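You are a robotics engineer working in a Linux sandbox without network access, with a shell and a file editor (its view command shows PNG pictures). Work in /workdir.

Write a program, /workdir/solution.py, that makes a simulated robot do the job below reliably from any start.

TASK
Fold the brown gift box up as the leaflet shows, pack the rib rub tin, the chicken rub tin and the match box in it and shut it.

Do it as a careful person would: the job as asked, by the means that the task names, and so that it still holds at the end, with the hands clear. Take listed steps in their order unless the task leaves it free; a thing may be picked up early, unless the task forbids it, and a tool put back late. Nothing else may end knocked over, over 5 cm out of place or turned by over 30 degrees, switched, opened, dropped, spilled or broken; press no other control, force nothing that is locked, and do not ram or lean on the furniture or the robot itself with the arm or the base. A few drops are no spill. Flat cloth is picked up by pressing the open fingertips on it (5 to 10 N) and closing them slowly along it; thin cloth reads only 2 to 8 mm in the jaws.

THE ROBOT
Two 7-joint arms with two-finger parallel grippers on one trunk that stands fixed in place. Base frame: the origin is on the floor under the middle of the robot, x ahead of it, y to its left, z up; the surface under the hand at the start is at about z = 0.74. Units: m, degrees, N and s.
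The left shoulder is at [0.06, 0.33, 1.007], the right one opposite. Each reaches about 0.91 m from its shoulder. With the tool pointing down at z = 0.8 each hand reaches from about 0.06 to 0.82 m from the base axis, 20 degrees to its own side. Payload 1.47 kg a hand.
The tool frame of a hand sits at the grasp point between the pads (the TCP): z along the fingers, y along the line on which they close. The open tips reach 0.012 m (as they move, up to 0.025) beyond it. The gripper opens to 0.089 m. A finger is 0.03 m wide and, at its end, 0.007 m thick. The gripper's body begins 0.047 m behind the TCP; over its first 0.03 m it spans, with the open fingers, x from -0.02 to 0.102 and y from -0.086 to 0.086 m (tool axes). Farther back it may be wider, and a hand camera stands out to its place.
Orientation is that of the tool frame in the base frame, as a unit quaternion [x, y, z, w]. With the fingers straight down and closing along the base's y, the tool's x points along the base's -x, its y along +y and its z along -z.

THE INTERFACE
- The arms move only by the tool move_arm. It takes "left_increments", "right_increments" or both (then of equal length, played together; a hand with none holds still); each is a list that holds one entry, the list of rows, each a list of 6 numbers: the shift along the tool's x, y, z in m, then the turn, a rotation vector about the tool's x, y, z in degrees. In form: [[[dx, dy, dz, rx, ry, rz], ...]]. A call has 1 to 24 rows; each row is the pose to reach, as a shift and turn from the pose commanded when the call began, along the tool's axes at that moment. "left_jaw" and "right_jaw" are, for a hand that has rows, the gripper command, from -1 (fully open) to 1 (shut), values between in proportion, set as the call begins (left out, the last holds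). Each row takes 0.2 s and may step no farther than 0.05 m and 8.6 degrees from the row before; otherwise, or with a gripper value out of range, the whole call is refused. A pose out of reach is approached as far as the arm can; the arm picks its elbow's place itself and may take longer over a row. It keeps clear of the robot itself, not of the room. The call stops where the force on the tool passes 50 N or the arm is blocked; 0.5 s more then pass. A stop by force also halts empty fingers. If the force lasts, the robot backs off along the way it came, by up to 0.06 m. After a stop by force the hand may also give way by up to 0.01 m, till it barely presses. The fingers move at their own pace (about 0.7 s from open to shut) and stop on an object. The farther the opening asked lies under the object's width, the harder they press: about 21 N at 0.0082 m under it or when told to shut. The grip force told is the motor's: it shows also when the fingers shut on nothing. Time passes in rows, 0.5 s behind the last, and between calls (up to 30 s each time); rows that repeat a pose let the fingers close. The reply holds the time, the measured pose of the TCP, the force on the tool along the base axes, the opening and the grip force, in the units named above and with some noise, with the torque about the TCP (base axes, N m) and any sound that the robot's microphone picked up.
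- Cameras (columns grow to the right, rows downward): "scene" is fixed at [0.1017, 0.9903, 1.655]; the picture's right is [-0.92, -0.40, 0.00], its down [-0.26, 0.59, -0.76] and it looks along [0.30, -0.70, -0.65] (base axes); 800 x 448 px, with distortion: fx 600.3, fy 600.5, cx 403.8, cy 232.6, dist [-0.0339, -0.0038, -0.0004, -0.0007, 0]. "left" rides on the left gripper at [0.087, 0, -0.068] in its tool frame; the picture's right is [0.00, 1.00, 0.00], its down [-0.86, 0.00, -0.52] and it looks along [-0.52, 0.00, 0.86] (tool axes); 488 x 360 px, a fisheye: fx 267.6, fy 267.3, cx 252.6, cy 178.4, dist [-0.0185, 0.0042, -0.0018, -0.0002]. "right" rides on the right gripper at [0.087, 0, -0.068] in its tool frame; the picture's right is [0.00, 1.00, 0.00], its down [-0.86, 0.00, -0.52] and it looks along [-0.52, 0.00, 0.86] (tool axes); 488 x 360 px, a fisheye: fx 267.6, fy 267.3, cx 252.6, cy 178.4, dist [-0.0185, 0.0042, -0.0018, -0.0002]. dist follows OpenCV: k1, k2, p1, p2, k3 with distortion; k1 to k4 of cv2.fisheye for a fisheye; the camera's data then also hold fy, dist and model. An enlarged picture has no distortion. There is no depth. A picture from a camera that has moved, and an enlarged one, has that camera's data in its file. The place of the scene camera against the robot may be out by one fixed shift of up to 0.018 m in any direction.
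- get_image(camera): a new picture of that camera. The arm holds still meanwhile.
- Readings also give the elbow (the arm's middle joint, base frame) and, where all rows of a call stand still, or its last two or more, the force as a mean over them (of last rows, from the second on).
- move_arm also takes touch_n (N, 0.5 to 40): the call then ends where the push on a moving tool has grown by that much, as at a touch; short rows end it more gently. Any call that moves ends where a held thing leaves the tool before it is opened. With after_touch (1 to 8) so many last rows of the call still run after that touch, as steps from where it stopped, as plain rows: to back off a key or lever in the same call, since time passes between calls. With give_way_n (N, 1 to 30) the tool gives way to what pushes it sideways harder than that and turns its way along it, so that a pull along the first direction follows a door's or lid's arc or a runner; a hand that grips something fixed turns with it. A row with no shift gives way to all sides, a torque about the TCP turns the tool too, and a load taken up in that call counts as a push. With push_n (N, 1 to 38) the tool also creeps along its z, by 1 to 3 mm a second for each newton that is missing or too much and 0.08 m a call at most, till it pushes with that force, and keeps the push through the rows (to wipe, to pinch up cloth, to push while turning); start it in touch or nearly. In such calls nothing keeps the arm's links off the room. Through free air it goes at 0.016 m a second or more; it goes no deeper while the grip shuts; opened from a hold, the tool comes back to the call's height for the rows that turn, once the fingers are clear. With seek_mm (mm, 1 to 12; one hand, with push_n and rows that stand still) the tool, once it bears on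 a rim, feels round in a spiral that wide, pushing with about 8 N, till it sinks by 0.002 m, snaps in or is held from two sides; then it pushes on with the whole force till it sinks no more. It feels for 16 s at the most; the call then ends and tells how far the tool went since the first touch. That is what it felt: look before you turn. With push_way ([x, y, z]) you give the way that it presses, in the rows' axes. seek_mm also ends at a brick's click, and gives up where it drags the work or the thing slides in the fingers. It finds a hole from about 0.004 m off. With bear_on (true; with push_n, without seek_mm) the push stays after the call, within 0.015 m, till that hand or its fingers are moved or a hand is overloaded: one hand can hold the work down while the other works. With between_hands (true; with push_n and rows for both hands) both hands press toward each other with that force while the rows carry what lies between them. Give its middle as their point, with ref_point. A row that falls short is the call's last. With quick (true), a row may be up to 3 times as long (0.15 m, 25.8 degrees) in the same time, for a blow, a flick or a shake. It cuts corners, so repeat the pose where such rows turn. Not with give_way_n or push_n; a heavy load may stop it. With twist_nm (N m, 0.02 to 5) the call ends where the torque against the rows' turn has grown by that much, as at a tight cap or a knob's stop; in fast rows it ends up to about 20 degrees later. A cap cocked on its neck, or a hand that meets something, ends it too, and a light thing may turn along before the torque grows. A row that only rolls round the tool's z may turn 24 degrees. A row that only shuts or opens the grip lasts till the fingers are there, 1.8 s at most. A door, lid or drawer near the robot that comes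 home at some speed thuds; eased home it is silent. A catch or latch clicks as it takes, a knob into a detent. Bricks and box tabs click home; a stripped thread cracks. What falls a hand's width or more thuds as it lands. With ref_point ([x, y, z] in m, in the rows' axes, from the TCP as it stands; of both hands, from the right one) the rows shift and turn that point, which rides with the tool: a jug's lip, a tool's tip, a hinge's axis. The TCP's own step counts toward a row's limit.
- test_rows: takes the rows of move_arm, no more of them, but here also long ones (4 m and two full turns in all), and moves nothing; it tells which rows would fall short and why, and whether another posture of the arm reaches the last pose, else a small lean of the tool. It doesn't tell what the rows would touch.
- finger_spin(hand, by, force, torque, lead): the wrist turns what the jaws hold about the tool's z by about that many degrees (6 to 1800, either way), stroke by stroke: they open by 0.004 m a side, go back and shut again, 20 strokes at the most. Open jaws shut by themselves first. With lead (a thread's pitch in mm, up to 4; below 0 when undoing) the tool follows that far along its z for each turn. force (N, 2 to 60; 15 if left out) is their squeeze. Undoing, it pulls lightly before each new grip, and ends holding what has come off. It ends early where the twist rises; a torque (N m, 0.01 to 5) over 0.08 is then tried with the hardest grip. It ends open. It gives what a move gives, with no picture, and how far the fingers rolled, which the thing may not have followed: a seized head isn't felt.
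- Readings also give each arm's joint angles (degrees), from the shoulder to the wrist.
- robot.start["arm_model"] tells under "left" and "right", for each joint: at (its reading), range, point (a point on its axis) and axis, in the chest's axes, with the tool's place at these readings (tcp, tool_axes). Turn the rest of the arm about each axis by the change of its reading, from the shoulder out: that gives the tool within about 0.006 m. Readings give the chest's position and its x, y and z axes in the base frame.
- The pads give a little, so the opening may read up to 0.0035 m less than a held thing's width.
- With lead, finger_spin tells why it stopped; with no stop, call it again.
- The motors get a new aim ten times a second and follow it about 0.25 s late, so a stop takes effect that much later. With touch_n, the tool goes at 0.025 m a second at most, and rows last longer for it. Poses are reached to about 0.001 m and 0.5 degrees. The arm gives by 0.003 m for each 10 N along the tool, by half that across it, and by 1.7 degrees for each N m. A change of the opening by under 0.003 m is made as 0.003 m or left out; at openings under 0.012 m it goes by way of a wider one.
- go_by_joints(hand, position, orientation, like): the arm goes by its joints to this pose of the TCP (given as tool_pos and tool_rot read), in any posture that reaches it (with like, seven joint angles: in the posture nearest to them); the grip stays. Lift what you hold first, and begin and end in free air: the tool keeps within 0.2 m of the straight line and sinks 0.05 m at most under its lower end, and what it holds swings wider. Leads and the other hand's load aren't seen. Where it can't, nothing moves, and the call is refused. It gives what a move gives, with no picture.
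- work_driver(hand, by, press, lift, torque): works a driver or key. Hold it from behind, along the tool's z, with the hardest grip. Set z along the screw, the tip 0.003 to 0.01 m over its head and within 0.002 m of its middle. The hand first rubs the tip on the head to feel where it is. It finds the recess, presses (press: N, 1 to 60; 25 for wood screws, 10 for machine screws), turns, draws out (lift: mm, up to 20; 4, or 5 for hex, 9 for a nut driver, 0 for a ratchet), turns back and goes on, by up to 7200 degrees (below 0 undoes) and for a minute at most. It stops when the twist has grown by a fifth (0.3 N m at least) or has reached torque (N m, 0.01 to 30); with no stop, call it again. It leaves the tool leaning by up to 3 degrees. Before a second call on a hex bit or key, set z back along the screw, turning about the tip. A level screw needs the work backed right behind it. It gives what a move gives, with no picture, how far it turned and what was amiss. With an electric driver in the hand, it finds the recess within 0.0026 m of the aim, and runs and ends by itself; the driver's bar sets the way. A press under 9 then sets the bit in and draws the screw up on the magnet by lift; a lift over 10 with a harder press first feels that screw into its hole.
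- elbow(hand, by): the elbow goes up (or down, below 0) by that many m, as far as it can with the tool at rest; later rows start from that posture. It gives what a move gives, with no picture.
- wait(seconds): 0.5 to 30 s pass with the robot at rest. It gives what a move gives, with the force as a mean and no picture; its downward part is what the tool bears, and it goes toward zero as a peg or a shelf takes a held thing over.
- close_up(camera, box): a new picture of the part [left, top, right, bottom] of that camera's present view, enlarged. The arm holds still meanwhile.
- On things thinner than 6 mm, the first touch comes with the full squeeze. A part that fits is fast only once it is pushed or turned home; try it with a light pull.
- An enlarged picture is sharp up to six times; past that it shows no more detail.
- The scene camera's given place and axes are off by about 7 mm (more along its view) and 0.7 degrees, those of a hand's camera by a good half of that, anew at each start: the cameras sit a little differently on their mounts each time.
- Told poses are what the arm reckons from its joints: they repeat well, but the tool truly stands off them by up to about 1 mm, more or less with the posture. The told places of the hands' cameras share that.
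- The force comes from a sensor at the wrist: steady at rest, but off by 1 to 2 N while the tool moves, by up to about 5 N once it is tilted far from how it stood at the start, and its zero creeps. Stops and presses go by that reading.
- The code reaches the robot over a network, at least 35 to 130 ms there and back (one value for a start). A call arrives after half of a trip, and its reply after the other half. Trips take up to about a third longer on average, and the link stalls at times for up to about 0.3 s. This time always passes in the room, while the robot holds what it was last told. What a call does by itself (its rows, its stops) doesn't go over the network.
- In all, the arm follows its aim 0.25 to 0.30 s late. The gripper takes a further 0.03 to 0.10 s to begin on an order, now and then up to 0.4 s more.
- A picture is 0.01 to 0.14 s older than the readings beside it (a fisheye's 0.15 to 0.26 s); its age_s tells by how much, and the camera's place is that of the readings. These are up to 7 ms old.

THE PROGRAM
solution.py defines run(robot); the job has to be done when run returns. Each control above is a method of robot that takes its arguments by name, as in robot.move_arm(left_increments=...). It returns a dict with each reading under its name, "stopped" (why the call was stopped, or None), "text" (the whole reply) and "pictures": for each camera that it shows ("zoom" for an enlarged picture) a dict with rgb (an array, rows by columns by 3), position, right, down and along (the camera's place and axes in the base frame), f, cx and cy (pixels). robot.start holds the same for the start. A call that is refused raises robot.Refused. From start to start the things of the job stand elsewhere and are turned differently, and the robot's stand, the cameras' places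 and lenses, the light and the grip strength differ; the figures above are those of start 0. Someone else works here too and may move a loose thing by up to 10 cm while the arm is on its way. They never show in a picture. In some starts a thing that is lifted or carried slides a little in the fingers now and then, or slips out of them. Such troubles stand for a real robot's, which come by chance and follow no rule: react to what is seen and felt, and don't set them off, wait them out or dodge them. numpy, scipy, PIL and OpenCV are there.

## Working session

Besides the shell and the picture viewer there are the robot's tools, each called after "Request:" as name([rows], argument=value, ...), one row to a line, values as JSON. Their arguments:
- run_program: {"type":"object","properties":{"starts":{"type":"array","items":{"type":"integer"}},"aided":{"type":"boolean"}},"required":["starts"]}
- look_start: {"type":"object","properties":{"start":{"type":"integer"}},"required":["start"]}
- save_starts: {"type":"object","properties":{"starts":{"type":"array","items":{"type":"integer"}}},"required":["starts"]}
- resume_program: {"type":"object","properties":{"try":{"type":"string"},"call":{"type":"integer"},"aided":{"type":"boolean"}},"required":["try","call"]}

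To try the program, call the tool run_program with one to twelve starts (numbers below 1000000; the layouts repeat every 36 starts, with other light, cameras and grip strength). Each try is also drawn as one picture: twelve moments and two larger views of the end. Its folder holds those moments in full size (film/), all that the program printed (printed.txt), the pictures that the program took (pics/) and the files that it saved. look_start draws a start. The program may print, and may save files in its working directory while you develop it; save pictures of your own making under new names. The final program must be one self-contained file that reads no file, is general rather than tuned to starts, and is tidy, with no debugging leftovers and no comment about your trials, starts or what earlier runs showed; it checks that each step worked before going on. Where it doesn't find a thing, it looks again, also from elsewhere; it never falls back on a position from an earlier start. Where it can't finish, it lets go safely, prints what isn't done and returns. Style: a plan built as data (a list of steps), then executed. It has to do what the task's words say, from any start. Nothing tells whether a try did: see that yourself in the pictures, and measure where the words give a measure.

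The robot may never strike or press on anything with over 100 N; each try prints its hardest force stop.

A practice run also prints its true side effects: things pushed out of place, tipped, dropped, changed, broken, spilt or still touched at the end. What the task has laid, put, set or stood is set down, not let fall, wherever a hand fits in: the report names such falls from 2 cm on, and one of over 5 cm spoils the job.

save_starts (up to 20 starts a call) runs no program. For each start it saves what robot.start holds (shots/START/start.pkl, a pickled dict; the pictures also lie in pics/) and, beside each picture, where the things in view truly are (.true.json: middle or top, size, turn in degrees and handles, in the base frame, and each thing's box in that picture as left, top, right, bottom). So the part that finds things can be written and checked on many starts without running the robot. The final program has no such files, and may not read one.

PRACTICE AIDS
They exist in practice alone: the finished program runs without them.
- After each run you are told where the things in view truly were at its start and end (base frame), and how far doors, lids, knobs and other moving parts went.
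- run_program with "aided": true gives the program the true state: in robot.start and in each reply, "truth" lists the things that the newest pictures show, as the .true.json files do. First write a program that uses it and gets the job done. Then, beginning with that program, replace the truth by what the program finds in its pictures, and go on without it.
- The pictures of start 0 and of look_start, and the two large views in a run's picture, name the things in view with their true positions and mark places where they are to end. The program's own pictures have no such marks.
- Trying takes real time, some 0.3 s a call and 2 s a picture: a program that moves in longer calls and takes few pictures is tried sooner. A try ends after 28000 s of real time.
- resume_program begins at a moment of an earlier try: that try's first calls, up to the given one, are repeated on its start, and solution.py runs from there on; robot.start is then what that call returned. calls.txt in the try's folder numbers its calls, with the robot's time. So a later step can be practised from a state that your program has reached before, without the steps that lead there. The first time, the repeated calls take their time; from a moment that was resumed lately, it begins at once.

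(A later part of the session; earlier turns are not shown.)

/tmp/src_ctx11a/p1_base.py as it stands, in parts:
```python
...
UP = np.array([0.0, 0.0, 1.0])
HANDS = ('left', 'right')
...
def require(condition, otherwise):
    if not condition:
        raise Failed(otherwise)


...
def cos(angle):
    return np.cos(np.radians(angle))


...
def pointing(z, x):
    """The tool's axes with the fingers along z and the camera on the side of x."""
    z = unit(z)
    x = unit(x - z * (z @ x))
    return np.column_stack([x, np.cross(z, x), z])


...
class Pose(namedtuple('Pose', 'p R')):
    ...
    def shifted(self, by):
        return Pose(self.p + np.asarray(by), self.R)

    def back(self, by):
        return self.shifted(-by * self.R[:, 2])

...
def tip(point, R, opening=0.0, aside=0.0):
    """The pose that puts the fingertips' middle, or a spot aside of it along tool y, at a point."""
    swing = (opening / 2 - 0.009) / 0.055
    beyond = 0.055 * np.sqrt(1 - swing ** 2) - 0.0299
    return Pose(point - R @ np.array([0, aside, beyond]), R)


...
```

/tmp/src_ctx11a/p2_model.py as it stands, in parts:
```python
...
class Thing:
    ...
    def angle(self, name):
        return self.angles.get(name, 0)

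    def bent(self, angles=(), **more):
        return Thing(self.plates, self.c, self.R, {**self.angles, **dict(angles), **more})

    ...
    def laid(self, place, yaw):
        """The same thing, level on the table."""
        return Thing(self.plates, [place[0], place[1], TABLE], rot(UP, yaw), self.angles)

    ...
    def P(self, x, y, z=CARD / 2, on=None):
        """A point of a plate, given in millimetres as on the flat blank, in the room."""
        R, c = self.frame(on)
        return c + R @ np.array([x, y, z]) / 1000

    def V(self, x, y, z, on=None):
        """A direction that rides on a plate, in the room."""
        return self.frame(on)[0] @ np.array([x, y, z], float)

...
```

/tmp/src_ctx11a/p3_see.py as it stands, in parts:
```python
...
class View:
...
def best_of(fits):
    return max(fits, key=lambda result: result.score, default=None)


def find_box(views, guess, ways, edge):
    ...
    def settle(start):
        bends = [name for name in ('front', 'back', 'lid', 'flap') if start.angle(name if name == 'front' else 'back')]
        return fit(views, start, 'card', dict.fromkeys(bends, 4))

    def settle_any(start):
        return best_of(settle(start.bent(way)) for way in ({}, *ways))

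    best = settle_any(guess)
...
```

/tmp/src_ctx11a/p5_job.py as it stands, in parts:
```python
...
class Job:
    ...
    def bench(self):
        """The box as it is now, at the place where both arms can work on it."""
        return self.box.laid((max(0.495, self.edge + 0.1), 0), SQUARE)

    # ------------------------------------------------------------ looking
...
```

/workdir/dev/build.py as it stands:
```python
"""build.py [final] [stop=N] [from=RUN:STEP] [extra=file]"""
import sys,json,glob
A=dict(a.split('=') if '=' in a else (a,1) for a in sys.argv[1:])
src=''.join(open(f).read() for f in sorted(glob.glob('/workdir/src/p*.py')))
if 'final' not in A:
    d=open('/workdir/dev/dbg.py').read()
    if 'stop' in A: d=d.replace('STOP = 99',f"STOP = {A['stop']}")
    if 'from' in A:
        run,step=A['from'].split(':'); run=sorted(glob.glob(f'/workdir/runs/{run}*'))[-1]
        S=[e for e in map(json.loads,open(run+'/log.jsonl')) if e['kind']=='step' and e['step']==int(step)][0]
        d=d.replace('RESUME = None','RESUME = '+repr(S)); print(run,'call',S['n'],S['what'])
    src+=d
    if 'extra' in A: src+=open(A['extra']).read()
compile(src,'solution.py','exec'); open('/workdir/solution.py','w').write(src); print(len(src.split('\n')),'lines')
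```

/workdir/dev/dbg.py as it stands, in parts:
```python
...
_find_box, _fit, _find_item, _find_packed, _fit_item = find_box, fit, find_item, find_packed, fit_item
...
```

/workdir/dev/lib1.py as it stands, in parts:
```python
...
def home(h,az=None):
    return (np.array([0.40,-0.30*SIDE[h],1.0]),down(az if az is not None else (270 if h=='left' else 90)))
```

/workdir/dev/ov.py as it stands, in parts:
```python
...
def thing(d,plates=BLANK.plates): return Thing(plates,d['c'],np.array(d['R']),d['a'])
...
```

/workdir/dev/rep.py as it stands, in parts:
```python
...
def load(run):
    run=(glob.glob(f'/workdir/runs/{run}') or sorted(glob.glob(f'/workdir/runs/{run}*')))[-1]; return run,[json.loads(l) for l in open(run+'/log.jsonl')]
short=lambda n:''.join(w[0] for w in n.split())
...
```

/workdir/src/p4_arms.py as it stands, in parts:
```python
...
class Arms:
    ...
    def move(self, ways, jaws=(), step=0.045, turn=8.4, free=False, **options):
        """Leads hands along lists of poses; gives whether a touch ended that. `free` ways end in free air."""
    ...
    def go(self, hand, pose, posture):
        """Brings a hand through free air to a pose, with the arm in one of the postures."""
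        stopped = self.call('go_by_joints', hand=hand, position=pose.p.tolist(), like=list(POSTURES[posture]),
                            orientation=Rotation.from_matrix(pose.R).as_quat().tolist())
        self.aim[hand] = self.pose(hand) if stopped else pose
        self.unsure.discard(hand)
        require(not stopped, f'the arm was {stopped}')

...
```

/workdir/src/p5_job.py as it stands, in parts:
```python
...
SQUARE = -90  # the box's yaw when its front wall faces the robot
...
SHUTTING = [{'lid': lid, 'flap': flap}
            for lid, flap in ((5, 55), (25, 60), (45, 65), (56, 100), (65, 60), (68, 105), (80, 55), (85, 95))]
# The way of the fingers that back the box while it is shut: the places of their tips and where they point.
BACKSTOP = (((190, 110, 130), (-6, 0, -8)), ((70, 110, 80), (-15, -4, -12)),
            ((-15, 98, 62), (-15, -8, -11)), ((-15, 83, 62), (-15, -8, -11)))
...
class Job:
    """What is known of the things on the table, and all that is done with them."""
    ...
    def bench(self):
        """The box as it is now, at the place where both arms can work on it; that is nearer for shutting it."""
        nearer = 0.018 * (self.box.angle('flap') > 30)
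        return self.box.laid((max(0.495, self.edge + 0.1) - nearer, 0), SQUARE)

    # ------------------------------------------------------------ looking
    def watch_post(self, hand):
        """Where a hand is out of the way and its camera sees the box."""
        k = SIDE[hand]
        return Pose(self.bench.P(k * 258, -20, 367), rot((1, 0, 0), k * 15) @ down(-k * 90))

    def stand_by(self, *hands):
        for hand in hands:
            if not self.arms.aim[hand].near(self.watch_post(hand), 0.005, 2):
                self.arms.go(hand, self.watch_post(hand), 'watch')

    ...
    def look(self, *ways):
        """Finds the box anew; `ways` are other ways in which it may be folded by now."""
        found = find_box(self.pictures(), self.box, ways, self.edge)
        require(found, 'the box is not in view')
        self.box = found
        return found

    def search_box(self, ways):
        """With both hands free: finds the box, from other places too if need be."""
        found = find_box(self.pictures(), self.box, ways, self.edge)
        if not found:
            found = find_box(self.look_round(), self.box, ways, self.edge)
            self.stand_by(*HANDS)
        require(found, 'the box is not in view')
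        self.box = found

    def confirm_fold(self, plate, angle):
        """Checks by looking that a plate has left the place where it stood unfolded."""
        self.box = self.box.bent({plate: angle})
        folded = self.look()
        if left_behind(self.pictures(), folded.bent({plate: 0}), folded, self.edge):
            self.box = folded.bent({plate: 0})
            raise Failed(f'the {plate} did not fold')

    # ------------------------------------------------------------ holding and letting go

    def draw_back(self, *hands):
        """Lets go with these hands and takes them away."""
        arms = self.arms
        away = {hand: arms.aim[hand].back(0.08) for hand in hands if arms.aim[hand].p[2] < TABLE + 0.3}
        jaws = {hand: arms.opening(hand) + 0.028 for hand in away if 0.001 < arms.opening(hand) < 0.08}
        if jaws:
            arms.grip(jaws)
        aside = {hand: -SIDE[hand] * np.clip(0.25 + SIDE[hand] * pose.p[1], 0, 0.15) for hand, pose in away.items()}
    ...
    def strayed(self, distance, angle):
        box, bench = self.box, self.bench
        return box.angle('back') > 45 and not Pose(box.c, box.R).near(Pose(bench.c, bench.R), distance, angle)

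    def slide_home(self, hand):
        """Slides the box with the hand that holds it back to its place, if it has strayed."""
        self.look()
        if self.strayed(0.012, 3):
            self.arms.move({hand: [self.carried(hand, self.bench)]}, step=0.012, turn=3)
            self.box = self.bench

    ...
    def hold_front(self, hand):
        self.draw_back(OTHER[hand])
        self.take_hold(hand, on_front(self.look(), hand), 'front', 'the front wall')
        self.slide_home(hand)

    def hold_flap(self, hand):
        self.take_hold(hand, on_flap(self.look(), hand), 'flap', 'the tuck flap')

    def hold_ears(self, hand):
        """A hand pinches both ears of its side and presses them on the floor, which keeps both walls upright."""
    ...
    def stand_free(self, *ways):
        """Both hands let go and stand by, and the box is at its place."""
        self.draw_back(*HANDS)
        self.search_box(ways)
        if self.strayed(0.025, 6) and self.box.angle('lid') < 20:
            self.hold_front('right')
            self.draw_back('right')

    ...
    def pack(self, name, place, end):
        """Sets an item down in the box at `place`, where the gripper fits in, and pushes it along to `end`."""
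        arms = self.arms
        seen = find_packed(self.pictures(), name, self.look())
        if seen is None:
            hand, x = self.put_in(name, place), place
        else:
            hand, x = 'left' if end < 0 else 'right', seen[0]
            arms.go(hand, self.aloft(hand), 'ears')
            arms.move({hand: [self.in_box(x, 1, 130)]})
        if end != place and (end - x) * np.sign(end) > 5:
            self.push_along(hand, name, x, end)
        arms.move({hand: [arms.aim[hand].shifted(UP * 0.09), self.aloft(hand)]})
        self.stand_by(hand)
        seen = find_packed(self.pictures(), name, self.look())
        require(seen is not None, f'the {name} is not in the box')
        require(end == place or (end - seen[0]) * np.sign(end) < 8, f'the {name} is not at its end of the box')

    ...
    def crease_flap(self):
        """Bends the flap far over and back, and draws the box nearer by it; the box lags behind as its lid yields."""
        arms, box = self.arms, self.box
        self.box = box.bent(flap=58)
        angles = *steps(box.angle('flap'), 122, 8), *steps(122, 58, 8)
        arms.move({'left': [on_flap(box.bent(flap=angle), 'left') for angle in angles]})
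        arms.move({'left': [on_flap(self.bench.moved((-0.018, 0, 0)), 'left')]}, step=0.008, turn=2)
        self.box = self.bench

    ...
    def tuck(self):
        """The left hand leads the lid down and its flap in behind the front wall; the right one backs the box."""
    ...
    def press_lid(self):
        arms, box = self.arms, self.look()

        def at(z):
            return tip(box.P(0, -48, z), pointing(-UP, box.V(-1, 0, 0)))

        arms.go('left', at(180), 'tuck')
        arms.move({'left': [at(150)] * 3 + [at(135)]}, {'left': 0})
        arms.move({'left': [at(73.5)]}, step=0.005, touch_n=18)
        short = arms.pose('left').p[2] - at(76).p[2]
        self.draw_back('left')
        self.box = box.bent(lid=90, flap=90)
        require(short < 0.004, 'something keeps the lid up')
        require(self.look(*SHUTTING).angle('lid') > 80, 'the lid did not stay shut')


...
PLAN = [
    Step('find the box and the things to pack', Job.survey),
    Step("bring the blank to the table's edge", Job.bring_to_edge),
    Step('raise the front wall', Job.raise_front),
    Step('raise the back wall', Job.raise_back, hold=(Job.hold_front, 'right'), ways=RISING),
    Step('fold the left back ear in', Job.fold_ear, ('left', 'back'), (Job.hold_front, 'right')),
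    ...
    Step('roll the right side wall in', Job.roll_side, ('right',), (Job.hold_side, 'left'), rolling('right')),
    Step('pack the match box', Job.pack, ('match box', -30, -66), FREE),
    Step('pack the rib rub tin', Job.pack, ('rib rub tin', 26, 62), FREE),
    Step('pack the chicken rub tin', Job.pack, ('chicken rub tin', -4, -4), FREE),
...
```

```bash
cd /workdir && python3 - <<'E'
p='src/p5_job.py'; s=open(p).read()
def sub(a,b):
    global s
    assert s.count(a)==1,(s.count(a),a); s=s.replace(a,b)
sub('''        """The box as it is now, at the place where both arms can work on it; that is nearer for shutting it."""
        nearer = 0.018 * (self.box.angle('flap') > 30)
        return self.box.laid((max(0.495, self.edge + 0.1) - nearer, 0), SQUARE)
''','''        """The box as it is now, at the place where both arms can work on it."""
        return self.box.laid((max(0.495, self.edge + 0.1), 0), SQUARE)
''')
sub("self.strayed(0.025, 6)","self.strayed(0.015, 5)")
sub('''        """Bends the flap far over and back, and draws the box nearer by it; the box lags behind as its lid yields."""''',
'''        """Bends the flap far over and back. The lid yields and the box slides off meanwhile, so it is drawn home."""''')
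sub("('match box', -30, -66)","('match box', -30, -62)")
sub("('rib rub tin', 26, 62)","('rib rub tin', 26, 60)")
sub("np.sign(end) < 8, f'the","np.sign(end) < 12, f'the")
sub("(end - x) * np.sign(end) > 5:","(end - x) * np.sign(end) > 8:")
sub('''        self.stand_by(*HANDS)
        self.box = box.bent(lid=75, flap=100)
        box = self.look(*SHUTTING)
        require(box.angle('lid') > 63 and box.angle('flap') > 80, 'the flap did not go in')
''','''        self.box = box.bent(lid=71, flap=103)
        self.confirm_shut(63, 'the flap did not go in')
''')
sub('''        require(self.look(*SHUTTING).angle('lid') > 80, 'the lid did not stay shut')
''','''        self.confirm_shut(82, 'the lid did not stay shut')
''')
sub('''    # ------------------------------------------------------------ holding and letting go
''','''    def confirm_shut(self, angle, otherwise):
        """Checks that the lid is down so far with its flap inside, from where a flap outside shows against the table."""
        self.stand_by(*HANDS)
        self.arms.move({hand: [self.watch_post(hand).shifted((-0.17, 0, -0.1))] for hand in HANDS})
        box = self.look(*SHUTTING)
        require(box.angle('lid') > angle and box.angle('flap') > 78, otherwise)

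    # ------------------------------------------------------------ holding and letting go
''')
sub("((5, 55), (25, 60), (45, 65), (56, 100), (65, 60), (68, 105), (80, 55), (85, 95))","((5, 55), (25, 60), (45, 65), (56, 100), (65, 60), (68, 105), (80, 50), (85, 95))")
open(p,'w').write(s)
p='src/p3_see.py'; s=open(p).read()
sub('''        return best_of(settle(start.bent(way)) for way in ({}, *ways))
''','''        expected, *others = (settle(start.bent(way)) for way in ({}, *ways))
        return best_of([expected] + [other for other in others if other.score > expected.score + 6])
''')
open(p,'w').write(s)
E
cat > /tmp/x1.py <<'E'

_fb2 = _find_box
def _find_box(views, guess, ways, edge):
    if len(ways) == 8:
        out = []
        for way in ({}, *ways):
            f = _fit(views, guess.bent(way), 'card', dict.fromkeys(('front', 'back', 'lid', 'flap'), 4))
            out.append(f"{f.thing.angle('lid'):.0f}/{f.thing.angle('flap'):.0f}:{f.score}")
        print(*out)
    return _fb2(views, guess, ways, edge)
E
awk 'length>120{print FILENAME": "FNR}' src/*.py; python3 dev/dry2.py 0.3 16 18 | cut -c1-190 | grep confirm; python3 dev/build.py from=054_start127:10 extra=/tmp/x1.py
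```

```text
src/p5_job.py: 184
  432 confirm_shut:186 l[2, -48, 1, 150, 16, 78, 89] r[2, -48, 1, 150, 16, 78, 89] 
  445 confirm_shut:186 l[2, -48, 1, 150, 16, 78, 89] r[2, -48, 1, 150, 16, 78, 89] 
/workdir/runs/054_start127 call 283 pack the match box
1568 lines
```

```bash
cd /workdir && sed -i 's/"""Checks that the lid is down so far with its flap inside, from where a flap outside shows against the table."""/"""Checks that the lid is down so far and its flap inside, from where the flap would show against the table."""/' src/p5_job.py && awk 'length>120{print FILENAME": "FNR}' src/*.py; python3 dev/build.py from=054_start127:10 extra=/tmp/x1.py
```

```text
/workdir/runs/054_start127 call 283 pack the match box
1568 lines
```

Request:
resume_program(try="054_start127", call=283, aided=true)

```text
start 127: the program ran to its end; ended at 750 s after 136 calls; force stops 0; side effects: none; picture: runs/055_start127/film.png
truly, at the start (base frame, m): brown gift box middle [0.669, -0.027, 0.741], turned 51.0 degrees; rib rub tin middle [0.474, -0.326, 0.748], turned 133.0 degrees; brown gift box inside top [0.666, -0.025, 0.743], turned 51.0 degrees; chicken rub tin middle [0.701, -0.397, 0.748], turned 96.0 degrees; match box middle [0.729, 0.322, 0.748], turned -70.0 degrees; brown gift box tuck flap middle [0.434, 0.162, 0.741], turned to -0.0 degrees (shut 90.0, open 0.0); brown gift box lid middle [0.51, 0.101, 0.741], turned to -0.0 degrees (shut 90.0, open 0.0); brown gift box left lid wing middle [0.431, 0.004, 0.741], turned to 0.0 degrees (shut 90.0, open 0.0); brown gift box right lid wing middle [0.587, 0.198, 0.741], turned to 0.0 degrees (shut 90.0, open 0.0); brown gift box left inner wall middle [0.529, -0.202, 0.741], turned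 to 0.0 degrees (shut 90.0, open 0.0); brown gift box left wall top middle [0.553, -0.171, 0.741], turned to 0.0 degrees (shut 90.0, open 0.0); brown gift box back wall middle [0.589, 0.037, 0.741], turned to -0.0 degrees (shut 90.0, open 0.0); brown gift box left back ear middle [0.505, -0.069, 0.741], turned to 0.0 degrees (shut 90.0, open 0.0); brown gift box left outer wall middle [0.578, -0.14, 0.741], turned to 0.0 degrees (shut 90.0, open 0.0); brown gift box right back ear middle [0.675, 0.142, 0.741], turned to 0.0 degrees (shut 90.0, open 0.0); brown gift box left front ear middle [0.664, -0.196, 0.741], turned to -0.0 degrees (shut 90.0, open 0.0)
truly, at the end (base frame, m): brown gift box right wall top middle [0.505, -0.106, 0.815], turned to 86.6 degrees (shut 90.0, open 0.0); brown gift box left wall top middle [0.505, 0.104, 0.815], turned to 85.5 degrees (shut 90.0, open 0.0); brown gift box right lid wing middle [0.505, -0.098, 0.786], turned to 89.2 degrees (shut 90.0, open 0.0); brown gift box right outer wall middle [0.505, -0.11, 0.778], turned to 89.6 degrees (shut 90.0, open 0.0); brown gift box left lid wing middle [0.505, 0.096, 0.786], turned to 89.2 degrees (shut 90.0, open 0.0); brown gift box left outer wall middle [0.505, 0.108, 0.778], turned to 89.6 degrees (shut 90.0, open 0.0); brown gift box right inner wall middle [0.505, -0.102, 0.779], turned to 92.8 degrees (shut 90.0, open 0.0); brown gift box left inner wall middle [0.505, 0.1, 0.779], turned to 93.9 degrees (shut 90.0, open 0.0); brown gift box tuck flap middle [0.441, -0.001, 0.78], turned to 90.1 degrees (shut 90.0, open 0.0); brown gift box front wall middle [0.438, -0.001, 0.778], turned to 89.3 degrees (shut 90.0, open 0.0); brown gift box lid middle [0.505, -0.001,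 0.814], turned to 89.6 degrees (shut 90.0, open 0.0); brown gift box back wall middle [0.571, -0.001, 0.778], turned to 91.0 degrees (shut 90.0, open 0.0)
truly, parts that move: brown gift box tuck flap turns from 90 (shut) to 0 (open) degrees: -0 at the start, -0.8 to 107.1 on the way, 90.1 at the end; brown gift box lid turns from 90 (shut) to 0 (open) degrees: -0 at the start, -4.8 to 89.6 on the way, 89.6 at the end; brown gift box left lid wing turns from 90 (shut) to 0 (open) degrees: 0 at the start, -0.2 to 167 on the way, 89.2 at the end; brown gift box right lid wing turns from 90 (shut) to 0 (open) degrees: 0 at the start, 0 to 167.4 on the way, 89.2 at the end; brown gift box left inner wall turns from 90 (shut) to 0 (open) degrees: 0 at the start, 0 to 109.1 on the way, 93.9 at the end; brown gift box left wall top turns from 90 (shut) to 0 (open) degrees: 0 at the start, 0 to 99.4 on the way, 85.5 at the end; brown gift box back wall turns from 90 (shut) to 0 (open) degrees: -0 at the start, -0 to 91.1 on the way, 91 at the end; brown gift box left back ear turns from 90 (shut) to 0 (open) degrees: 0 at the start, -3.3 to 162.5 on the way, 89.6 at the end
72/105:474 11/57:-133 24/59:-111 42/65:48 72/97:490 72/89:434 72/107:471 73/89:426 72/96:490
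85/90:671 11/57:-90 41/60:-90 42/65:-82 84/90:677 85/90:671 85/105:599 85/50:393 85/90:670
end 749.8
```

```bash
cd /workdir && sed -i "s/self.confirm_shut(82,/self.confirm_shut(80,/" src/p5_job.py && cat /tmp/x1.py > /tmp/x2.py && cat >> /tmp/x2.py <<'E'

_n = [0]
def bad_tuck(self):
    _n[0] += 1
    if _n[0] > 1: return Job.tuck(self)
    arms, box = self.arms, self.look()
    backing = [tip(box.P(*place), pointing(box.V(*way), box.V(0, 1, 0))) for place, way in BACKSTOP]
    R = pointing(-UP, box.V(-1, 0, 0))
    def at(a, gap=0): return tip(box.bent(lid=a).P(0, 235, -8 - gap, 'lid'), R)
    arms.go('left', at(0, 25).shifted(box.V(-0.1, 0, 0.12)), 'tuck')
    arms.move({'left': [at(30, 70).shifted(UP * 0.06)]}, {'left': 0})
    arms.move({'left': [tip(box.P(0, 105, 240), R), tip(box.P(0, 95, 185), R)] + [tip(box.bent(lid=a).P(0, 245, -12 * cos(a), 'lid'), R) for a in range(10, 81, 5)]}, step=0.02)
    arms.move({'left': [arms.aim['left'].shifted(UP * 0.12)]})
    self.box = box.bent(lid=71, flap=103)
    self.confirm_shut(63, 'the flap did not go in')
PLAN[16] = PLAN[16]._replace(action=bad_tuck)
E
python3 dev/build.py from=055_start127:16 extra=/tmp/x2.py
```

```text
/workdir/runs/055_start127 call 390 tuck the flap in
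1584 lines
```

Request:
resume_program(try="055_start127", call=390, aided=true)

```text
start 127: the program ran to its end; ended at 883 s after 98 calls; force stops 0; side effects: none; picture: runs/056_start127/film.png
truly, at the start (base frame, m): brown gift box middle [0.669, -0.027, 0.741], turned 51.0 degrees; rib rub tin middle [0.474, -0.326, 0.748], turned 133.0 degrees; brown gift box inside top [0.666, -0.025, 0.743], turned 51.0 degrees; chicken rub tin middle [0.701, -0.397, 0.748], turned 96.0 degrees; match box middle [0.729, 0.322, 0.748], turned -70.0 degrees; brown gift box tuck flap middle [0.434, 0.162, 0.741], turned to -0.0 degrees (shut 90.0, open 0.0); brown gift box lid middle [0.51, 0.101, 0.741], turned to -0.0 degrees (shut 90.0, open 0.0); brown gift box left lid wing middle [0.431, 0.004, 0.741], turned to 0.0 degrees (shut 90.0, open 0.0); brown gift box right lid wing middle [0.587, 0.198, 0.741], turned to 0.0 degrees (shut 90.0, open 0.0); brown gift box left inner wall middle [0.529, -0.202, 0.741], turned to 0.0 degrees (shut 90.0, open 0.0); brown gift box left wall top middle [0.553, -0.171, 0.741], turned to 0.0 degrees (shut 90.0, open 0.0); brown gift box back wall middle [0.589, 0.037, 0.741], turned to -0.0 degrees (shut 90.0, open 0.0); brown gift box left back ear middle [0.505, -0.069, 0.741], turned to 0.0 degrees (shut 90.0, open 0.0); brown gift box left outer wall middle [0.578, -0.14, 0.741], turned to 0.0 degrees (shut 90.0, open 0.0); brown gift box right back ear middle [0.675, 0.142, 0.741], turned to 0.0 degrees (shut 90.0, open 0.0); brown gift box left front ear middle [0.664, -0.196, 0.741], turned to -0.0 degrees (shut 90.0, open 0.0)
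truly, at the end (base frame, m): brown gift box middle [0.307, -0.008, 0.09], turned -88.0 degrees; brown gift box inside top [0.304, -0.008, 0.088], turned -88.0 degrees
truly, parts that move: brown gift box tuck flap turns from 90 (shut) to 0 (open) degrees: -0 at the start, -0.8 to 108 on the way, 108 at the end; brown gift box lid turns from 90 (shut) to 0 (open) degrees: -0 at the start, -0 to 81.1 on the way, 68.5 at the end; brown gift box left lid wing turns from 90 (shut) to 0 (open) degrees: 0 at the start, 0 to 167 on the way, 88.9 at the end; brown gift box right lid wing turns from 90 (shut) to 0 (open) degrees: 0 at the start, 0 to 167.4 on the way, 88.8 at the end; brown gift box left inner wall turns from 90 (shut) to 0 (open) degrees: 0 at the start, 0 to 94.6 on the way, 93.9 at the end; brown gift box left wall top turns from 90 (shut) to 0 (open) degrees: 0 at the start, 0 to 85.7 on the way, 85.5 at the end; brown gift box back wall turns from 90 (shut) to 0 (open) degrees: -0 at the start, -0 to 91.1 on the way, 91.1 at the end; brown gift box left back ear turns from 90 (shut) to 0 (open) degrees: 0 at the start, 0 to 89.6 on the way, 89.6 at the end
54/109:-293 5/55:-618 25/60:-661 43/65:-613 33/98:-269 62/59:-755 55/103:-597 80/50:-435 82/95:-558
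Could not tuck the flap in: the flap did not go in.
28/45:359 27/55:370 28/60:359 28/65:352 56/100:325 64/60:326 67/105:324 79/50:324 84/95:323
42/103:249 27/55:-178 41/60:259 42/65:254 42/100:250 42/60:250 42/105:249 80/50:181 84/95:181
Could not tuck the flap in: the flap did not go in.
43/60:363 1/55:229 43/60:366 43/65:366 44/100:359 44/60:359 45/105:356 80/50:327 85/95:326
43/103:268 30/55:-146 42/60:275 42/65:274 42/100:271 42/60:272 43/105:269 79/50:204 84/95:204
Could not tuck the flap in: the flap did not go in.
45/60:374 0/55:231 44/60:372 45/65:377 45/100:383 46/60:385 46/105:386 80/50:355 85/95:355
71/103:-927 5/55:-969 25/60:-933 45/65:-918 56/100:-930 65/60:-921 68/105:-921 80/50:-984 85/95:-1104
Could not tuck the flap in: the box is not in view.
71/103:-1302 -0/55:372 25/60:-694 45/65:-1415 55/100:-1250 65/60:-1281 68/105:-1284 80/50:-1332 85/95:-1299
Could not tuck the flap in: the right hand did not get hold of the front wall.
-0/55:393 -0/55:395 24/60:296 44/65:286 55/100:286 64/60:277 67/105:280 78/50:288 83/95:275
Could not tuck the flap in: the right hand did not get hold of the front wall.
-1/54:394 -1/55:390 24/60:299 45/65:290 55/100:291 64/60:289 67/105:293 78/50:290 83/95:289
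GAVE UP at 16
```

```bash
cd /workdir && python3 dev/rep.py 056_start127 16 17 -v | cut -c1-180 | grep -vE "draw_back|stand_by" | head -48
```

```text
/workdir/runs/056_start127
## 16 tuck the flap in t=700 n=390
  #396 look 504/0 at [519, 0] -91 err [-1, 2] -0.1 fl-5 | Traceback (most recent call last):
  File "/workdir/dev/rep.py", line 50, in <module>
    print(f"  #{e['n']} {r['time']:.0f}s {e['at'][0]}",' '.join(out),(r['stopped'] or '')[11:70],*[h for h in e['heard'] if 'heard' in h],'|',*([I(np.array(t['centre'])*1000),t['yaw']] if t and v else []),' '.join(f'{k}={x}' for k,x in ch.items()))
                                          ~~~~~~~^^^
IndexError: list index out of range
```

View /workdir/runs/056_start127/film.png

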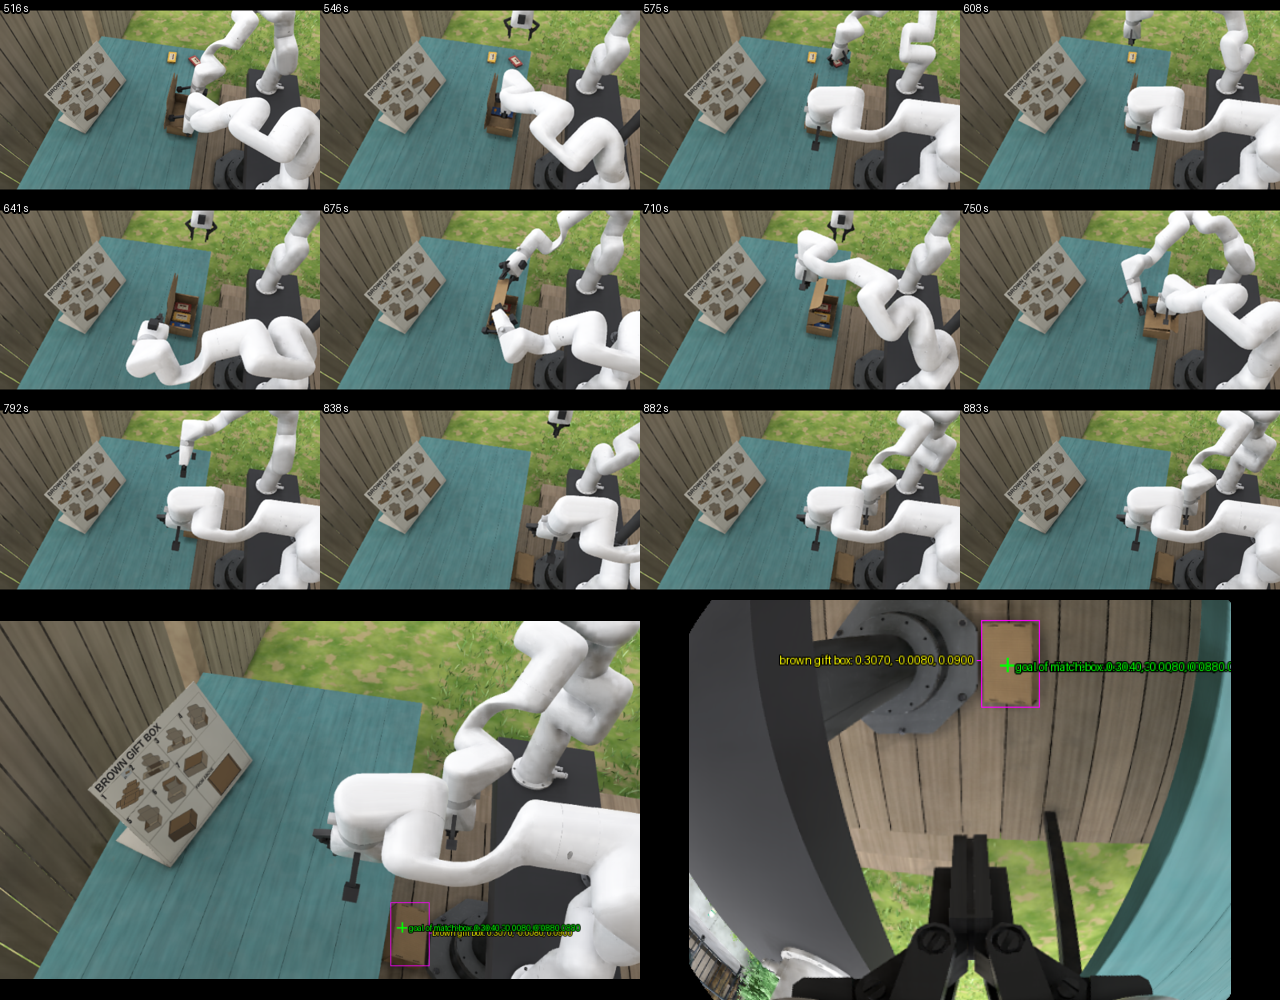

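```bash
cd /workdir && sed -i "s/    run=(glob.glob(f'\/workdir\/runs\/{run}') or sorted(glob.glob(f'\/workdir\/runs\/{run}\*')))\[-1\]; return run,\[json.loads(l) for l in open(run+'\/log.jsonl')\]/    run=(glob.glob(f'\/workdir\/runs\/{run}') or sorted(glob.glob(f'\/workdir\/runs\/{run}*')))[-1]; return run,[json.loads(l.replace('\"at\": []','\"at\": [\"x\"]')) for l in open(run+'\/log.jsonl')]/" dev/rep.py && python3 dev/rep.py 056_start127 16 17 -v | cut -c1-150 | grep -vE "draw_back|stand_by|confirm" | head -44
```

```text
/workdir/runs/056_start127
## 16 tuck the flap in t=700 n=390
  #396 look 504/0 at [519, 0] -91 err [-1, 2] -0.1 fl-5 | 
  #397 709s x l e=[0, 0, 0] 0.2 F=[1, 0, 0] o=85.1  | [520, -2, 741] -90.0 
  #398 710s x l e=[1, 1, 0] 0.3 F=[1, 0, 1] o=0.0  | [520, -2, 741] -90.0 
  #399 715s x l e=[0, -1, 3] 0.3 F=[1, 0, 5] o=0.0  | [452, -3, 741] -87.0 l=58
  #400 716s x l e=[0, 0, -1] 0.1 F=[1, 0, 0] o=0.0  | [435, -3, 741] -87.0 l=28
  #405 look 233/0 x43 at [435, -1] -87 err [0, 2] -0.3 fr+5 fl-3 | 
  #412 look 370/0 x9 at [436, 0] -87 err [1, 3] -0.3 fr+5 fl+7 | 
  #413 738s tuck:1415 r e=[-1, -1, 0] 0.1 F=[0, 1, 0] o=58.8  | [435, -3, 741] -87.0 
  #414 740s tuck:1416 r e=[0, 0, 0] 0.1 F=[0, 1, 0] o=0.0  | [435, -3, 741] -87.0 
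  #415 742s tuck:1417 l e=[-1, 0, 1] 0.3 F=[1, -1, 0] o=0.0  | [435, -3, 741] -87.0 
  #416 743s tuck:1418 l e=[-1, 1, 0] 0.3 F=[1, 0, 0] o=84.8  | [435, -3, 741] -87.0 
  #417 747s tuck:1421 l e=[-4, -1, 0] 0.8 F=[-6, 0, 4] o=86.5  | [441, -3, 741] -88.0 l=66 tf=96
  #418 750s tuck:1424 l e=[1, 0, 3] 0.3 F=[2, -1, 4] o=85.7  | [437, -3, 741] -87.0 l=81 tf=54
  #419 753s tuck:1425 l e=[0, 0, 0] 0.3 F=[1, 0, 1] o=88.8 r e=[0, 1, 0] 0.2 F=[1, 1, 0] o=0.0  | [437, -3, 741] -87.0 l=44
  #425 look 259/0 x9 at [436, -1] -87 err [-1, 2] -0.6 fr+4 fl+8 | 
  #431 look 363/0 x9 at [438, 0] -87 err [1, 3] -0.6 fr+5 fl+8 | 
  #432 775s tuck:1415 r e=[0, 0, 0] 0.2 F=[1, 1, 0] o=0.0  | [437, -3, 741] -87.0 
  #433 776s tuck:1416 r e=[-1, 1, 0] 0.1 F=[0, 1, 0] o=0.0  | [437, -3, 741] -87.0 
  #434 778s tuck:1417 l e=[1, 0, 0] 0.3 F=[1, 0, 0] o=88.8  | [437, -3, 741] -87.0 
  #435 780s tuck:1418 l e=[0, 1, 0] 0.2 F=[1, 0, 0] o=84.8  | [437, -3, 741] -87.0 
  #436 784s tuck:1421 l e=[-1, 0, 3] 0.6 F=[-6, 0, 8] o=86.8  | [442, -2, 741] -88.0 l=60 tf=102
  #437 787s tuck:1424 l e=[9, -1, 14] 1.9 F=[5, 1, 19] o=89.3 q=[28, 10, 14, 127, -5, 42, 138]  | [435, -3, 742] -87.0 
  #438 790s tuck:1425 l e=[0, 0, 0] 0.2 F=[1, -1, 0] o=88.8 r e=[0, 1, 0] 0.2 F=[1, 1, -1] o=0.0  | [432, -1, 741] -88.0 tf=60 l=44
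  #444 look 275/0 x9 at [431, 0] -89 err [-1, 1] -0.6 fr+6 | 
  #450 look 386/0 x9 at [431, 2] -89 err [-1, 3] -0.4 fr+6 fl+46 | 
  #451 811s tuck:1415 r e=[1, 0, 1] 0.3 F=[1, 1, 0] o=0.0  | [432, -1, 741] -88.0 
  #452 812s tuck:1416 r e=[0, 0, 0] 0.3 F=[1, 1, 0] o=0.0  | [432, -1, 741] -88.0 
  #453 814s tuck:1417 l e=[0, 0, 0] 0.2 F=[0, -1, 0] o=88.8  | [432, -1, 741] -88.0 
  #454 816s tuck:1418 l e=[0, 1, 1] 0.3 F=[0, -1, 1] o=85.1  | [434, -4, 741] -87.0 l=47
  #455 819s tuck:1421 l e=[0, 1, 0] 0.4 F=[-3, 0, 2] o=85.7  | [436, -4, 741] -88.0 l=57 tf=108
  #456 823s tuck:1424 l e=[5, 0, 7] 1.5 F=[3, 1, 9] o=87.6 q=[30, 10, 12, 129, -4, 41, 137]  | [422, -5, 741] -88.0 l=68
  #457 825s tuck:1425 l e=[0, 0, 0] 0.2 F=[1, -1, 0] o=88.8 r e=[0, 1, -1] 0.2 F=[1, 1, 0] o=0.0  heard: thud, thud | [307, -8, 90] -88.0 
  #463 look 34/0 x43 NONE | 
  #469 look 372/0 x9 at [353, 13] -90 err [46, 21] -2.3 fr+7 ba-12 li-69 fl-53 | 
  #470 848s take_hold:912 r e=[0, -1, 0] 0.2 F=[1, 1, 0] o=0.0  | [307, -8, 90] -88.0 
  #471 850s take_hold:913 r e=[0, 0, 0] 0.2 F=[1, 1, 0] o=45.1  | [307, -8, 90] -88.0 
  #472 851s take_hold:914 r e=[0, 0, 0] 0.1 F=[1, 1, 0] o=0.0  | [307, -8, 90] -88.0 
  #477 look 393/0 x9 at [353, 33] -90 err [46, 41] -2.2 fr+7 ba-12 li-69 fl-53 | 
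  #478 864s take_hold:912 r e=[1, 0, 0] 0.2 F=[1, 1, 0] o=0.0  | [307, -8, 90] -88.0 
  #479 866s take_hold:913 r e=[0, 1, 0] 0.3 F=[1, 1, 0] o=45.1  | [307, -8, 90] -88.0 
  #480 867s take_hold:914 r e=[0, 0, 0] 0.3 F=[1, 1, 0] o=0.0  | [307, -8, 90] -88.0 
  #485 look 394/0 x9 at [353, 46] -90 err [46, 54] -2.3 fr+7 ba-12 li-69 fl-54 | 
```

```bash
cd /workdir && python3 - <<'E'
p='src/p5_job.py'; s=open(p).read()
def sub(a,b):
    global s
    assert s.count(a)==1,(s.count(a),a); s=s.replace(a,b)
sub('''        if self.strayed(0.015, 5) and self.box.angle('lid') < 20:
            self.hold_front('right')
            self.draw_back('right')
''','''        if self.strayed(0.015, 5) and self.box.angle('lid') < 60:
            take_hold = self.hold_flap if self.box.angle('flap') > 30 else self.hold_front
            take_hold('left')
            self.draw_back('left')
''')
sub(''''flap', 'the tuck flap')
''',''''flap', 'the tuck flap')
        self.slide_home(hand)
''')
sub('''        arms, box = self.arms, self.look()
        R, front = pointing(-UP, box.V(-1, 0, 0)), box.V(0, -1, 0)
''','''        arms, box = self.arms, self.look()
        require(box.c[0] > self.edge + 0.06, "the box stands too near the table's edge")
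        R, front = pointing(-UP, box.V(-1, 0, 0)), box.V(0, -1, 0)
''')
open(p,'w').write(s)
E
cat > /tmp/x2.py <<'E'

_n = [0]
import inspect
_src = open(__file__).read() if '__file__' in globals() else ''
def bad_tuck(self):
    global tween
    _n[0] += 1
    if _n[0] > 1: return Job.tuck(self)
    old = tween
    tween = lambda keys, counts: old([(l, min(f, 75), a) for l, f, a in keys], counts)
    try: Job.tuck(self)
    finally: tween = old
PLAN[16] = PLAN[16]._replace(action=bad_tuck)
E
sed -i '/inspect\|_src/d' /tmp/x2.py; python3 dev/build.py from=055_start127:16 extra=/tmp/x2.py
```

```text
/workdir/runs/055_start127 call 390 tuck the flap in
1572 lines
```

Request:
resume_program(try="055_start127", call=390, aided=true)

```text
start 127: the program ran to its end; ended at 752 s after 29 calls; force stops 0; side effects: none; picture: runs/057_start127/film.png
truly, at the start (base frame, m): brown gift box middle [0.669, -0.027, 0.741], turned 51.0 degrees; rib rub tin middle [0.474, -0.326, 0.748], turned 133.0 degrees; brown gift box inside top [0.666, -0.025, 0.743], turned 51.0 degrees; chicken rub tin middle [0.701, -0.397, 0.748], turned 96.0 degrees; match box middle [0.729, 0.322, 0.748], turned -70.0 degrees; brown gift box tuck flap middle [0.434, 0.162, 0.741], turned to -0.0 degrees (shut 90.0, open 0.0); brown gift box lid middle [0.51, 0.101, 0.741], turned to -0.0 degrees (shut 90.0, open 0.0); brown gift box left lid wing middle [0.431, 0.004, 0.741], turned to 0.0 degrees (shut 90.0, open 0.0); brown gift box right lid wing middle [0.587, 0.198, 0.741], turned to 0.0 degrees (shut 90.0, open 0.0); brown gift box left inner wall middle [0.529, -0.202, 0.741], turned to 0.0 degrees (shut 90.0, open 0.0); brown gift box left wall top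 middle [0.553, -0.171, 0.741], turned to 0.0 degrees (shut 90.0, open 0.0); brown gift box back wall middle [0.589, 0.037, 0.741], turned to -0.0 degrees (shut 90.0, open 0.0); brown gift box left back ear middle [0.505, -0.069, 0.741], turned to 0.0 degrees (shut 90.0, open 0.0); brown gift box left outer wall middle [0.578, -0.14, 0.741], turned to 0.0 degrees (shut 90.0, open 0.0); brown gift box right back ear middle [0.675, 0.142, 0.741], turned to 0.0 degrees (shut 90.0, open 0.0); brown gift box left front ear middle [0.664, -0.196, 0.741], turned to -0.0 degrees (shut 90.0, open 0.0)
truly, at the end (base frame, m): brown gift box right wall top middle [0.504, -0.106, 0.815], turned to 86.6 degrees (shut 90.0, open 0.0); brown gift box left wall top middle [0.503, 0.104, 0.815], turned to 85.5 degrees (shut 90.0, open 0.0); brown gift box right lid wing middle [0.503, -0.099, 0.786], turned to 89.2 degrees (shut 90.0, open 0.0); brown gift box right outer wall middle [0.504, -0.11, 0.778], turned to 89.6 degrees (shut 90.0, open 0.0); brown gift box left lid wing middle [0.503, 0.096, 0.786], turned to 89.2 degrees (shut 90.0, open 0.0); brown gift box left outer wall middle [0.503, 0.107, 0.778], turned to 89.6 degrees (shut 90.0, open 0.0); brown gift box right inner wall middle [0.504, -0.103, 0.779], turned to 92.9 degrees (shut 90.0, open 0.0); brown gift box left inner wall middle [0.503, 0.1, 0.779], turned to 93.9 degrees (shut 90.0, open 0.0); brown gift box tuck flap middle [0.44, -0.001, 0.78], turned to 90.0 degrees (shut 90.0, open 0.0); brown gift box front wall middle [0.437, -0.001, 0.778], turned to 89.2 degrees (shut 90.0, open 0.0); brown gift box lid middle [0.504, -0.001, 0.814], turned to 89.7 degrees (shut 90.0, open 0.0); brown gift box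 back wall middle [0.569, -0.001, 0.778], turned to 91.0 degrees (shut 90.0, open 0.0)
truly, parts that move: brown gift box tuck flap turns from 90 (shut) to 0 (open) degrees: -0 at the start, -0 to 105.4 on the way, 90 at the end; brown gift box lid turns from 90 (shut) to 0 (open) degrees: -0 at the start, -0 to 89.7 on the way, 89.7 at the end; brown gift box left lid wing turns from 90 (shut) to 0 (open) degrees: 0 at the start, 0 to 89.2 on the way, 89.2 at the end; brown gift box right lid wing turns from 90 (shut) to 0 (open) degrees: 0 at the start, 0 to 89.2 on the way, 89.2 at the end; brown gift box left inner wall turns from 90 (shut) to 0 (open) degrees: 0 at the start, 0 to 93.9 on the way, 93.9 at the end; brown gift box left wall top turns from 90 (shut) to 0 (open) degrees: 0 at the start, 0 to 85.5 on the way, 85.5 at the end; brown gift box back wall turns from 90 (shut) to 0 (open) degrees: -0 at the start, -0 to 91.1 on the way, 91 at the end; brown gift box left back ear turns from 90 (shut) to 0 (open) degrees: 0 at the start, 0 to 0 on the way, 0 at the end
end 751.9
```

```bash
cd /workdir && python3 dev/rep.py 057_start127 16 18 -v | cut -c1-150 | grep -vE "draw_back|stand_by|confirm|tuck:14(1[0-9]|20) " | head -50
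```

```text
/workdir/runs/057_start127
## 16 tuck the flap in t=700 n=390
  #396 look 502/0 at [519, 0] -91 err [-1, 2] -0.0 fl-5 | liw=94
  #400 715s tuck:1421 l e=[0, 0, 0] 0.2 F=[1, 0, 0] o=85.1  | [520, -2, 741] -90.0 
  #401 719s tuck:1424 l e=[0, 0, 0] 0.2 F=[-1, 0, 2] o=85.7  | [520, -2, 741] -90.0 tf=75 l=56
  #402 724s tuck:1427 l e=[6, 0, 8] 1.8 F=[2, 2, 10] o=87.6 q=[37, 20, -1, 113, -1, 45, 126]  | [511, -2, 741] -90.0 l=67 tf=105
  #403 726s tuck:1428 l e=[0, 1, 0] 0.2 F=[1, 0, 0] o=88.8 r e=[0, 0, 0] 0.1 F=[1, 0, -1] o=0.0  | [504, -1, 741] -90.0 l=70
  #409 look 490/0 x9 at [502, 0] -90 err [-2, 1] -0.6 fl-6 | 
## 17 press the lid shut t=734 n=409
  #410 737s press_lid:1439 l e=[0, 0, 0] 0.2 F=[1, 0, 0] o=88.8  | 
  #411 739s press_lid:1440 l e=[0, 0, 0] 0.1 F=[1, 0, 0] o=0.0  | 
  #412 742s press_lid:1441 l e=[0, 0, 0] 0.0 F=[1, -1, 2] o=0.0  | l=90 tf=90
  #419 look 658/0 x9 at [503, 0] -90 err [-1, 1] -0.6 ba+3 li-5 | 
## 18 end t=752 n=419
```

```bash
cd /workdir && cat > /tmp/x2.py <<'E'

_n = [0]
def bad_tuck(self):
    global pad
    _n[0] += 1
    if _n[0] > 1: return Job.tuck(self)
    old = pad
    pad = lambda *a: old(*a).shifted((-0.022, 0, 0))
    try: Job.tuck(self)
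    finally: pad = old
PLAN[16] = PLAN[16]._replace(action=bad_tuck)
E
python3 dev/build.py from=055_start127:16 extra=/tmp/x2.py
```

```text
/workdir/runs/055_start127 call 390 tuck the flap in
1572 lines
```

Request:
resume_program(try="055_start127", call=390, aided=true)

```text
start 127: the program ran to its end; ended at 841 s after 81 calls; force stops 0; side effects: none; picture: runs/058_start127/film.png
truly, at the start (base frame, m): brown gift box middle [0.669, -0.027, 0.741], turned 51.0 degrees; rib rub tin middle [0.474, -0.326, 0.748], turned 133.0 degrees; brown gift box inside top [0.666, -0.025, 0.743], turned 51.0 degrees; chicken rub tin middle [0.701, -0.397, 0.748], turned 96.0 degrees; match box middle [0.729, 0.322, 0.748], turned -70.0 degrees; brown gift box tuck flap middle [0.434, 0.162, 0.741], turned to -0.0 degrees (shut 90.0, open 0.0); brown gift box lid middle [0.51, 0.101, 0.741], turned to -0.0 degrees (shut 90.0, open 0.0); brown gift box left lid wing middle [0.431, 0.004, 0.741], turned to 0.0 degrees (shut 90.0, open 0.0); brown gift box right lid wing middle [0.587, 0.198, 0.741], turned to 0.0 degrees (shut 90.0, open 0.0); brown gift box left inner wall middle [0.529, -0.202, 0.741], turned to 0.0 degrees (shut 90.0, open 0.0); brown gift box left wall top middle [0.553, -0.171, 0.741], turned to 0.0 degrees (shut 90.0, open 0.0); brown gift box back wall middle [0.589, 0.037, 0.741], turned to -0.0 degrees (shut 90.0, open 0.0); brown gift box left back ear middle [0.505, -0.069, 0.741], turned to 0.0 degrees (shut 90.0, open 0.0); brown gift box left outer wall middle [0.578, -0.14, 0.741], turned to 0.0 degrees (shut 90.0, open 0.0); brown gift box right back ear middle [0.675, 0.142, 0.741], turned to 0.0 degrees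 (shut 90.0, open 0.0); brown gift box left front ear middle [0.664, -0.196, 0.741], turned to -0.0 degrees (shut 90.0, open 0.0)
truly, at the end (base frame, m): brown gift box left wall top middle [0.495, 0.108, 0.815], turned to 85.5 degrees (shut 90.0, open 0.0); brown gift box right wall top middle [0.496, -0.102, 0.815], turned to 86.5 degrees (shut 90.0, open 0.0); brown gift box left lid wing middle [0.495, 0.1, 0.786], turned to 89.2 degrees (shut 90.0, open 0.0); brown gift box left outer wall middle [0.495, 0.111, 0.778], turned to 89.6 degrees (shut 90.0, open 0.0); brown gift box left inner wall middle [0.495, 0.104, 0.779], turned to 93.9 degrees (shut 90.0, open 0.0); brown gift box right lid wing middle [0.496, -0.095, 0.786], turned to 89.2 degrees (shut 90.0, open 0.0); brown gift box right outer wall middle [0.496, -0.106, 0.778], turned to 89.6 degrees (shut 90.0, open 0.0); brown gift box right inner wall middle [0.496, -0.099, 0.779], turned to 92.9 degrees (shut 90.0, open 0.0); brown gift box tuck flap middle [0.432, 0.002, 0.78], turned to 89.9 degrees (shut 90.0, open 0.0); brown gift box front wall middle [0.429, 0.002, 0.778], turned to 89.3 degrees (shut 90.0, open 0.0); brown gift box lid middle [0.496, 0.003, 0.814], turned to 89.8 degrees (shut 90.0, open 0.0); brown gift box back wall middle [0.562, 0.003, 0.778], turned to 91.0 degrees (shut 90.0, open 0.0)
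truly, parts that move: brown gift box tuck flap turns from 90 (shut) to 0 (open) degrees: -0 at the start, -0 to 106.2 on the way, 89.9 at the end; brown gift box lid turns from 90 (shut) to 0 (open) degrees: -0 at the start, -0 to 89.8 on the way, 89.8 at the end; brown gift box left lid wing turns from 90 (shut) to 0 (open) degrees: 0 at the start, 0 to 89.2 on the way, 89.2 at the end; brown gift box right lid wing turns from 90 (shut) to 0 (open) degrees: 0 at the start, 0 to 89.2 on the way, 89.2 at the end; brown gift box left inner wall turns from 90 (shut) to 0 (open) degrees: 0 at the start, 0 to 93.9 on the way, 93.9 at the end; brown gift box left wall top turns from 90 (shut) to 0 (open) degrees: 0 at the start, 0 to 85.5 on the way, 85.5 at the end; brown gift box back wall turns from 90 (shut) to 0 (open) degrees: -0 at the start, -0 to 91.1 on the way, 91 at the end; brown gift box left back ear turns from 90 (shut) to 0 (open) degrees: 0 at the start, 0 to 0 on the way, 0 at the end
Could not tuck the flap in: the flap did not go in.
Could not tuck the flap in: the flap did not go in.
end 840.3
```

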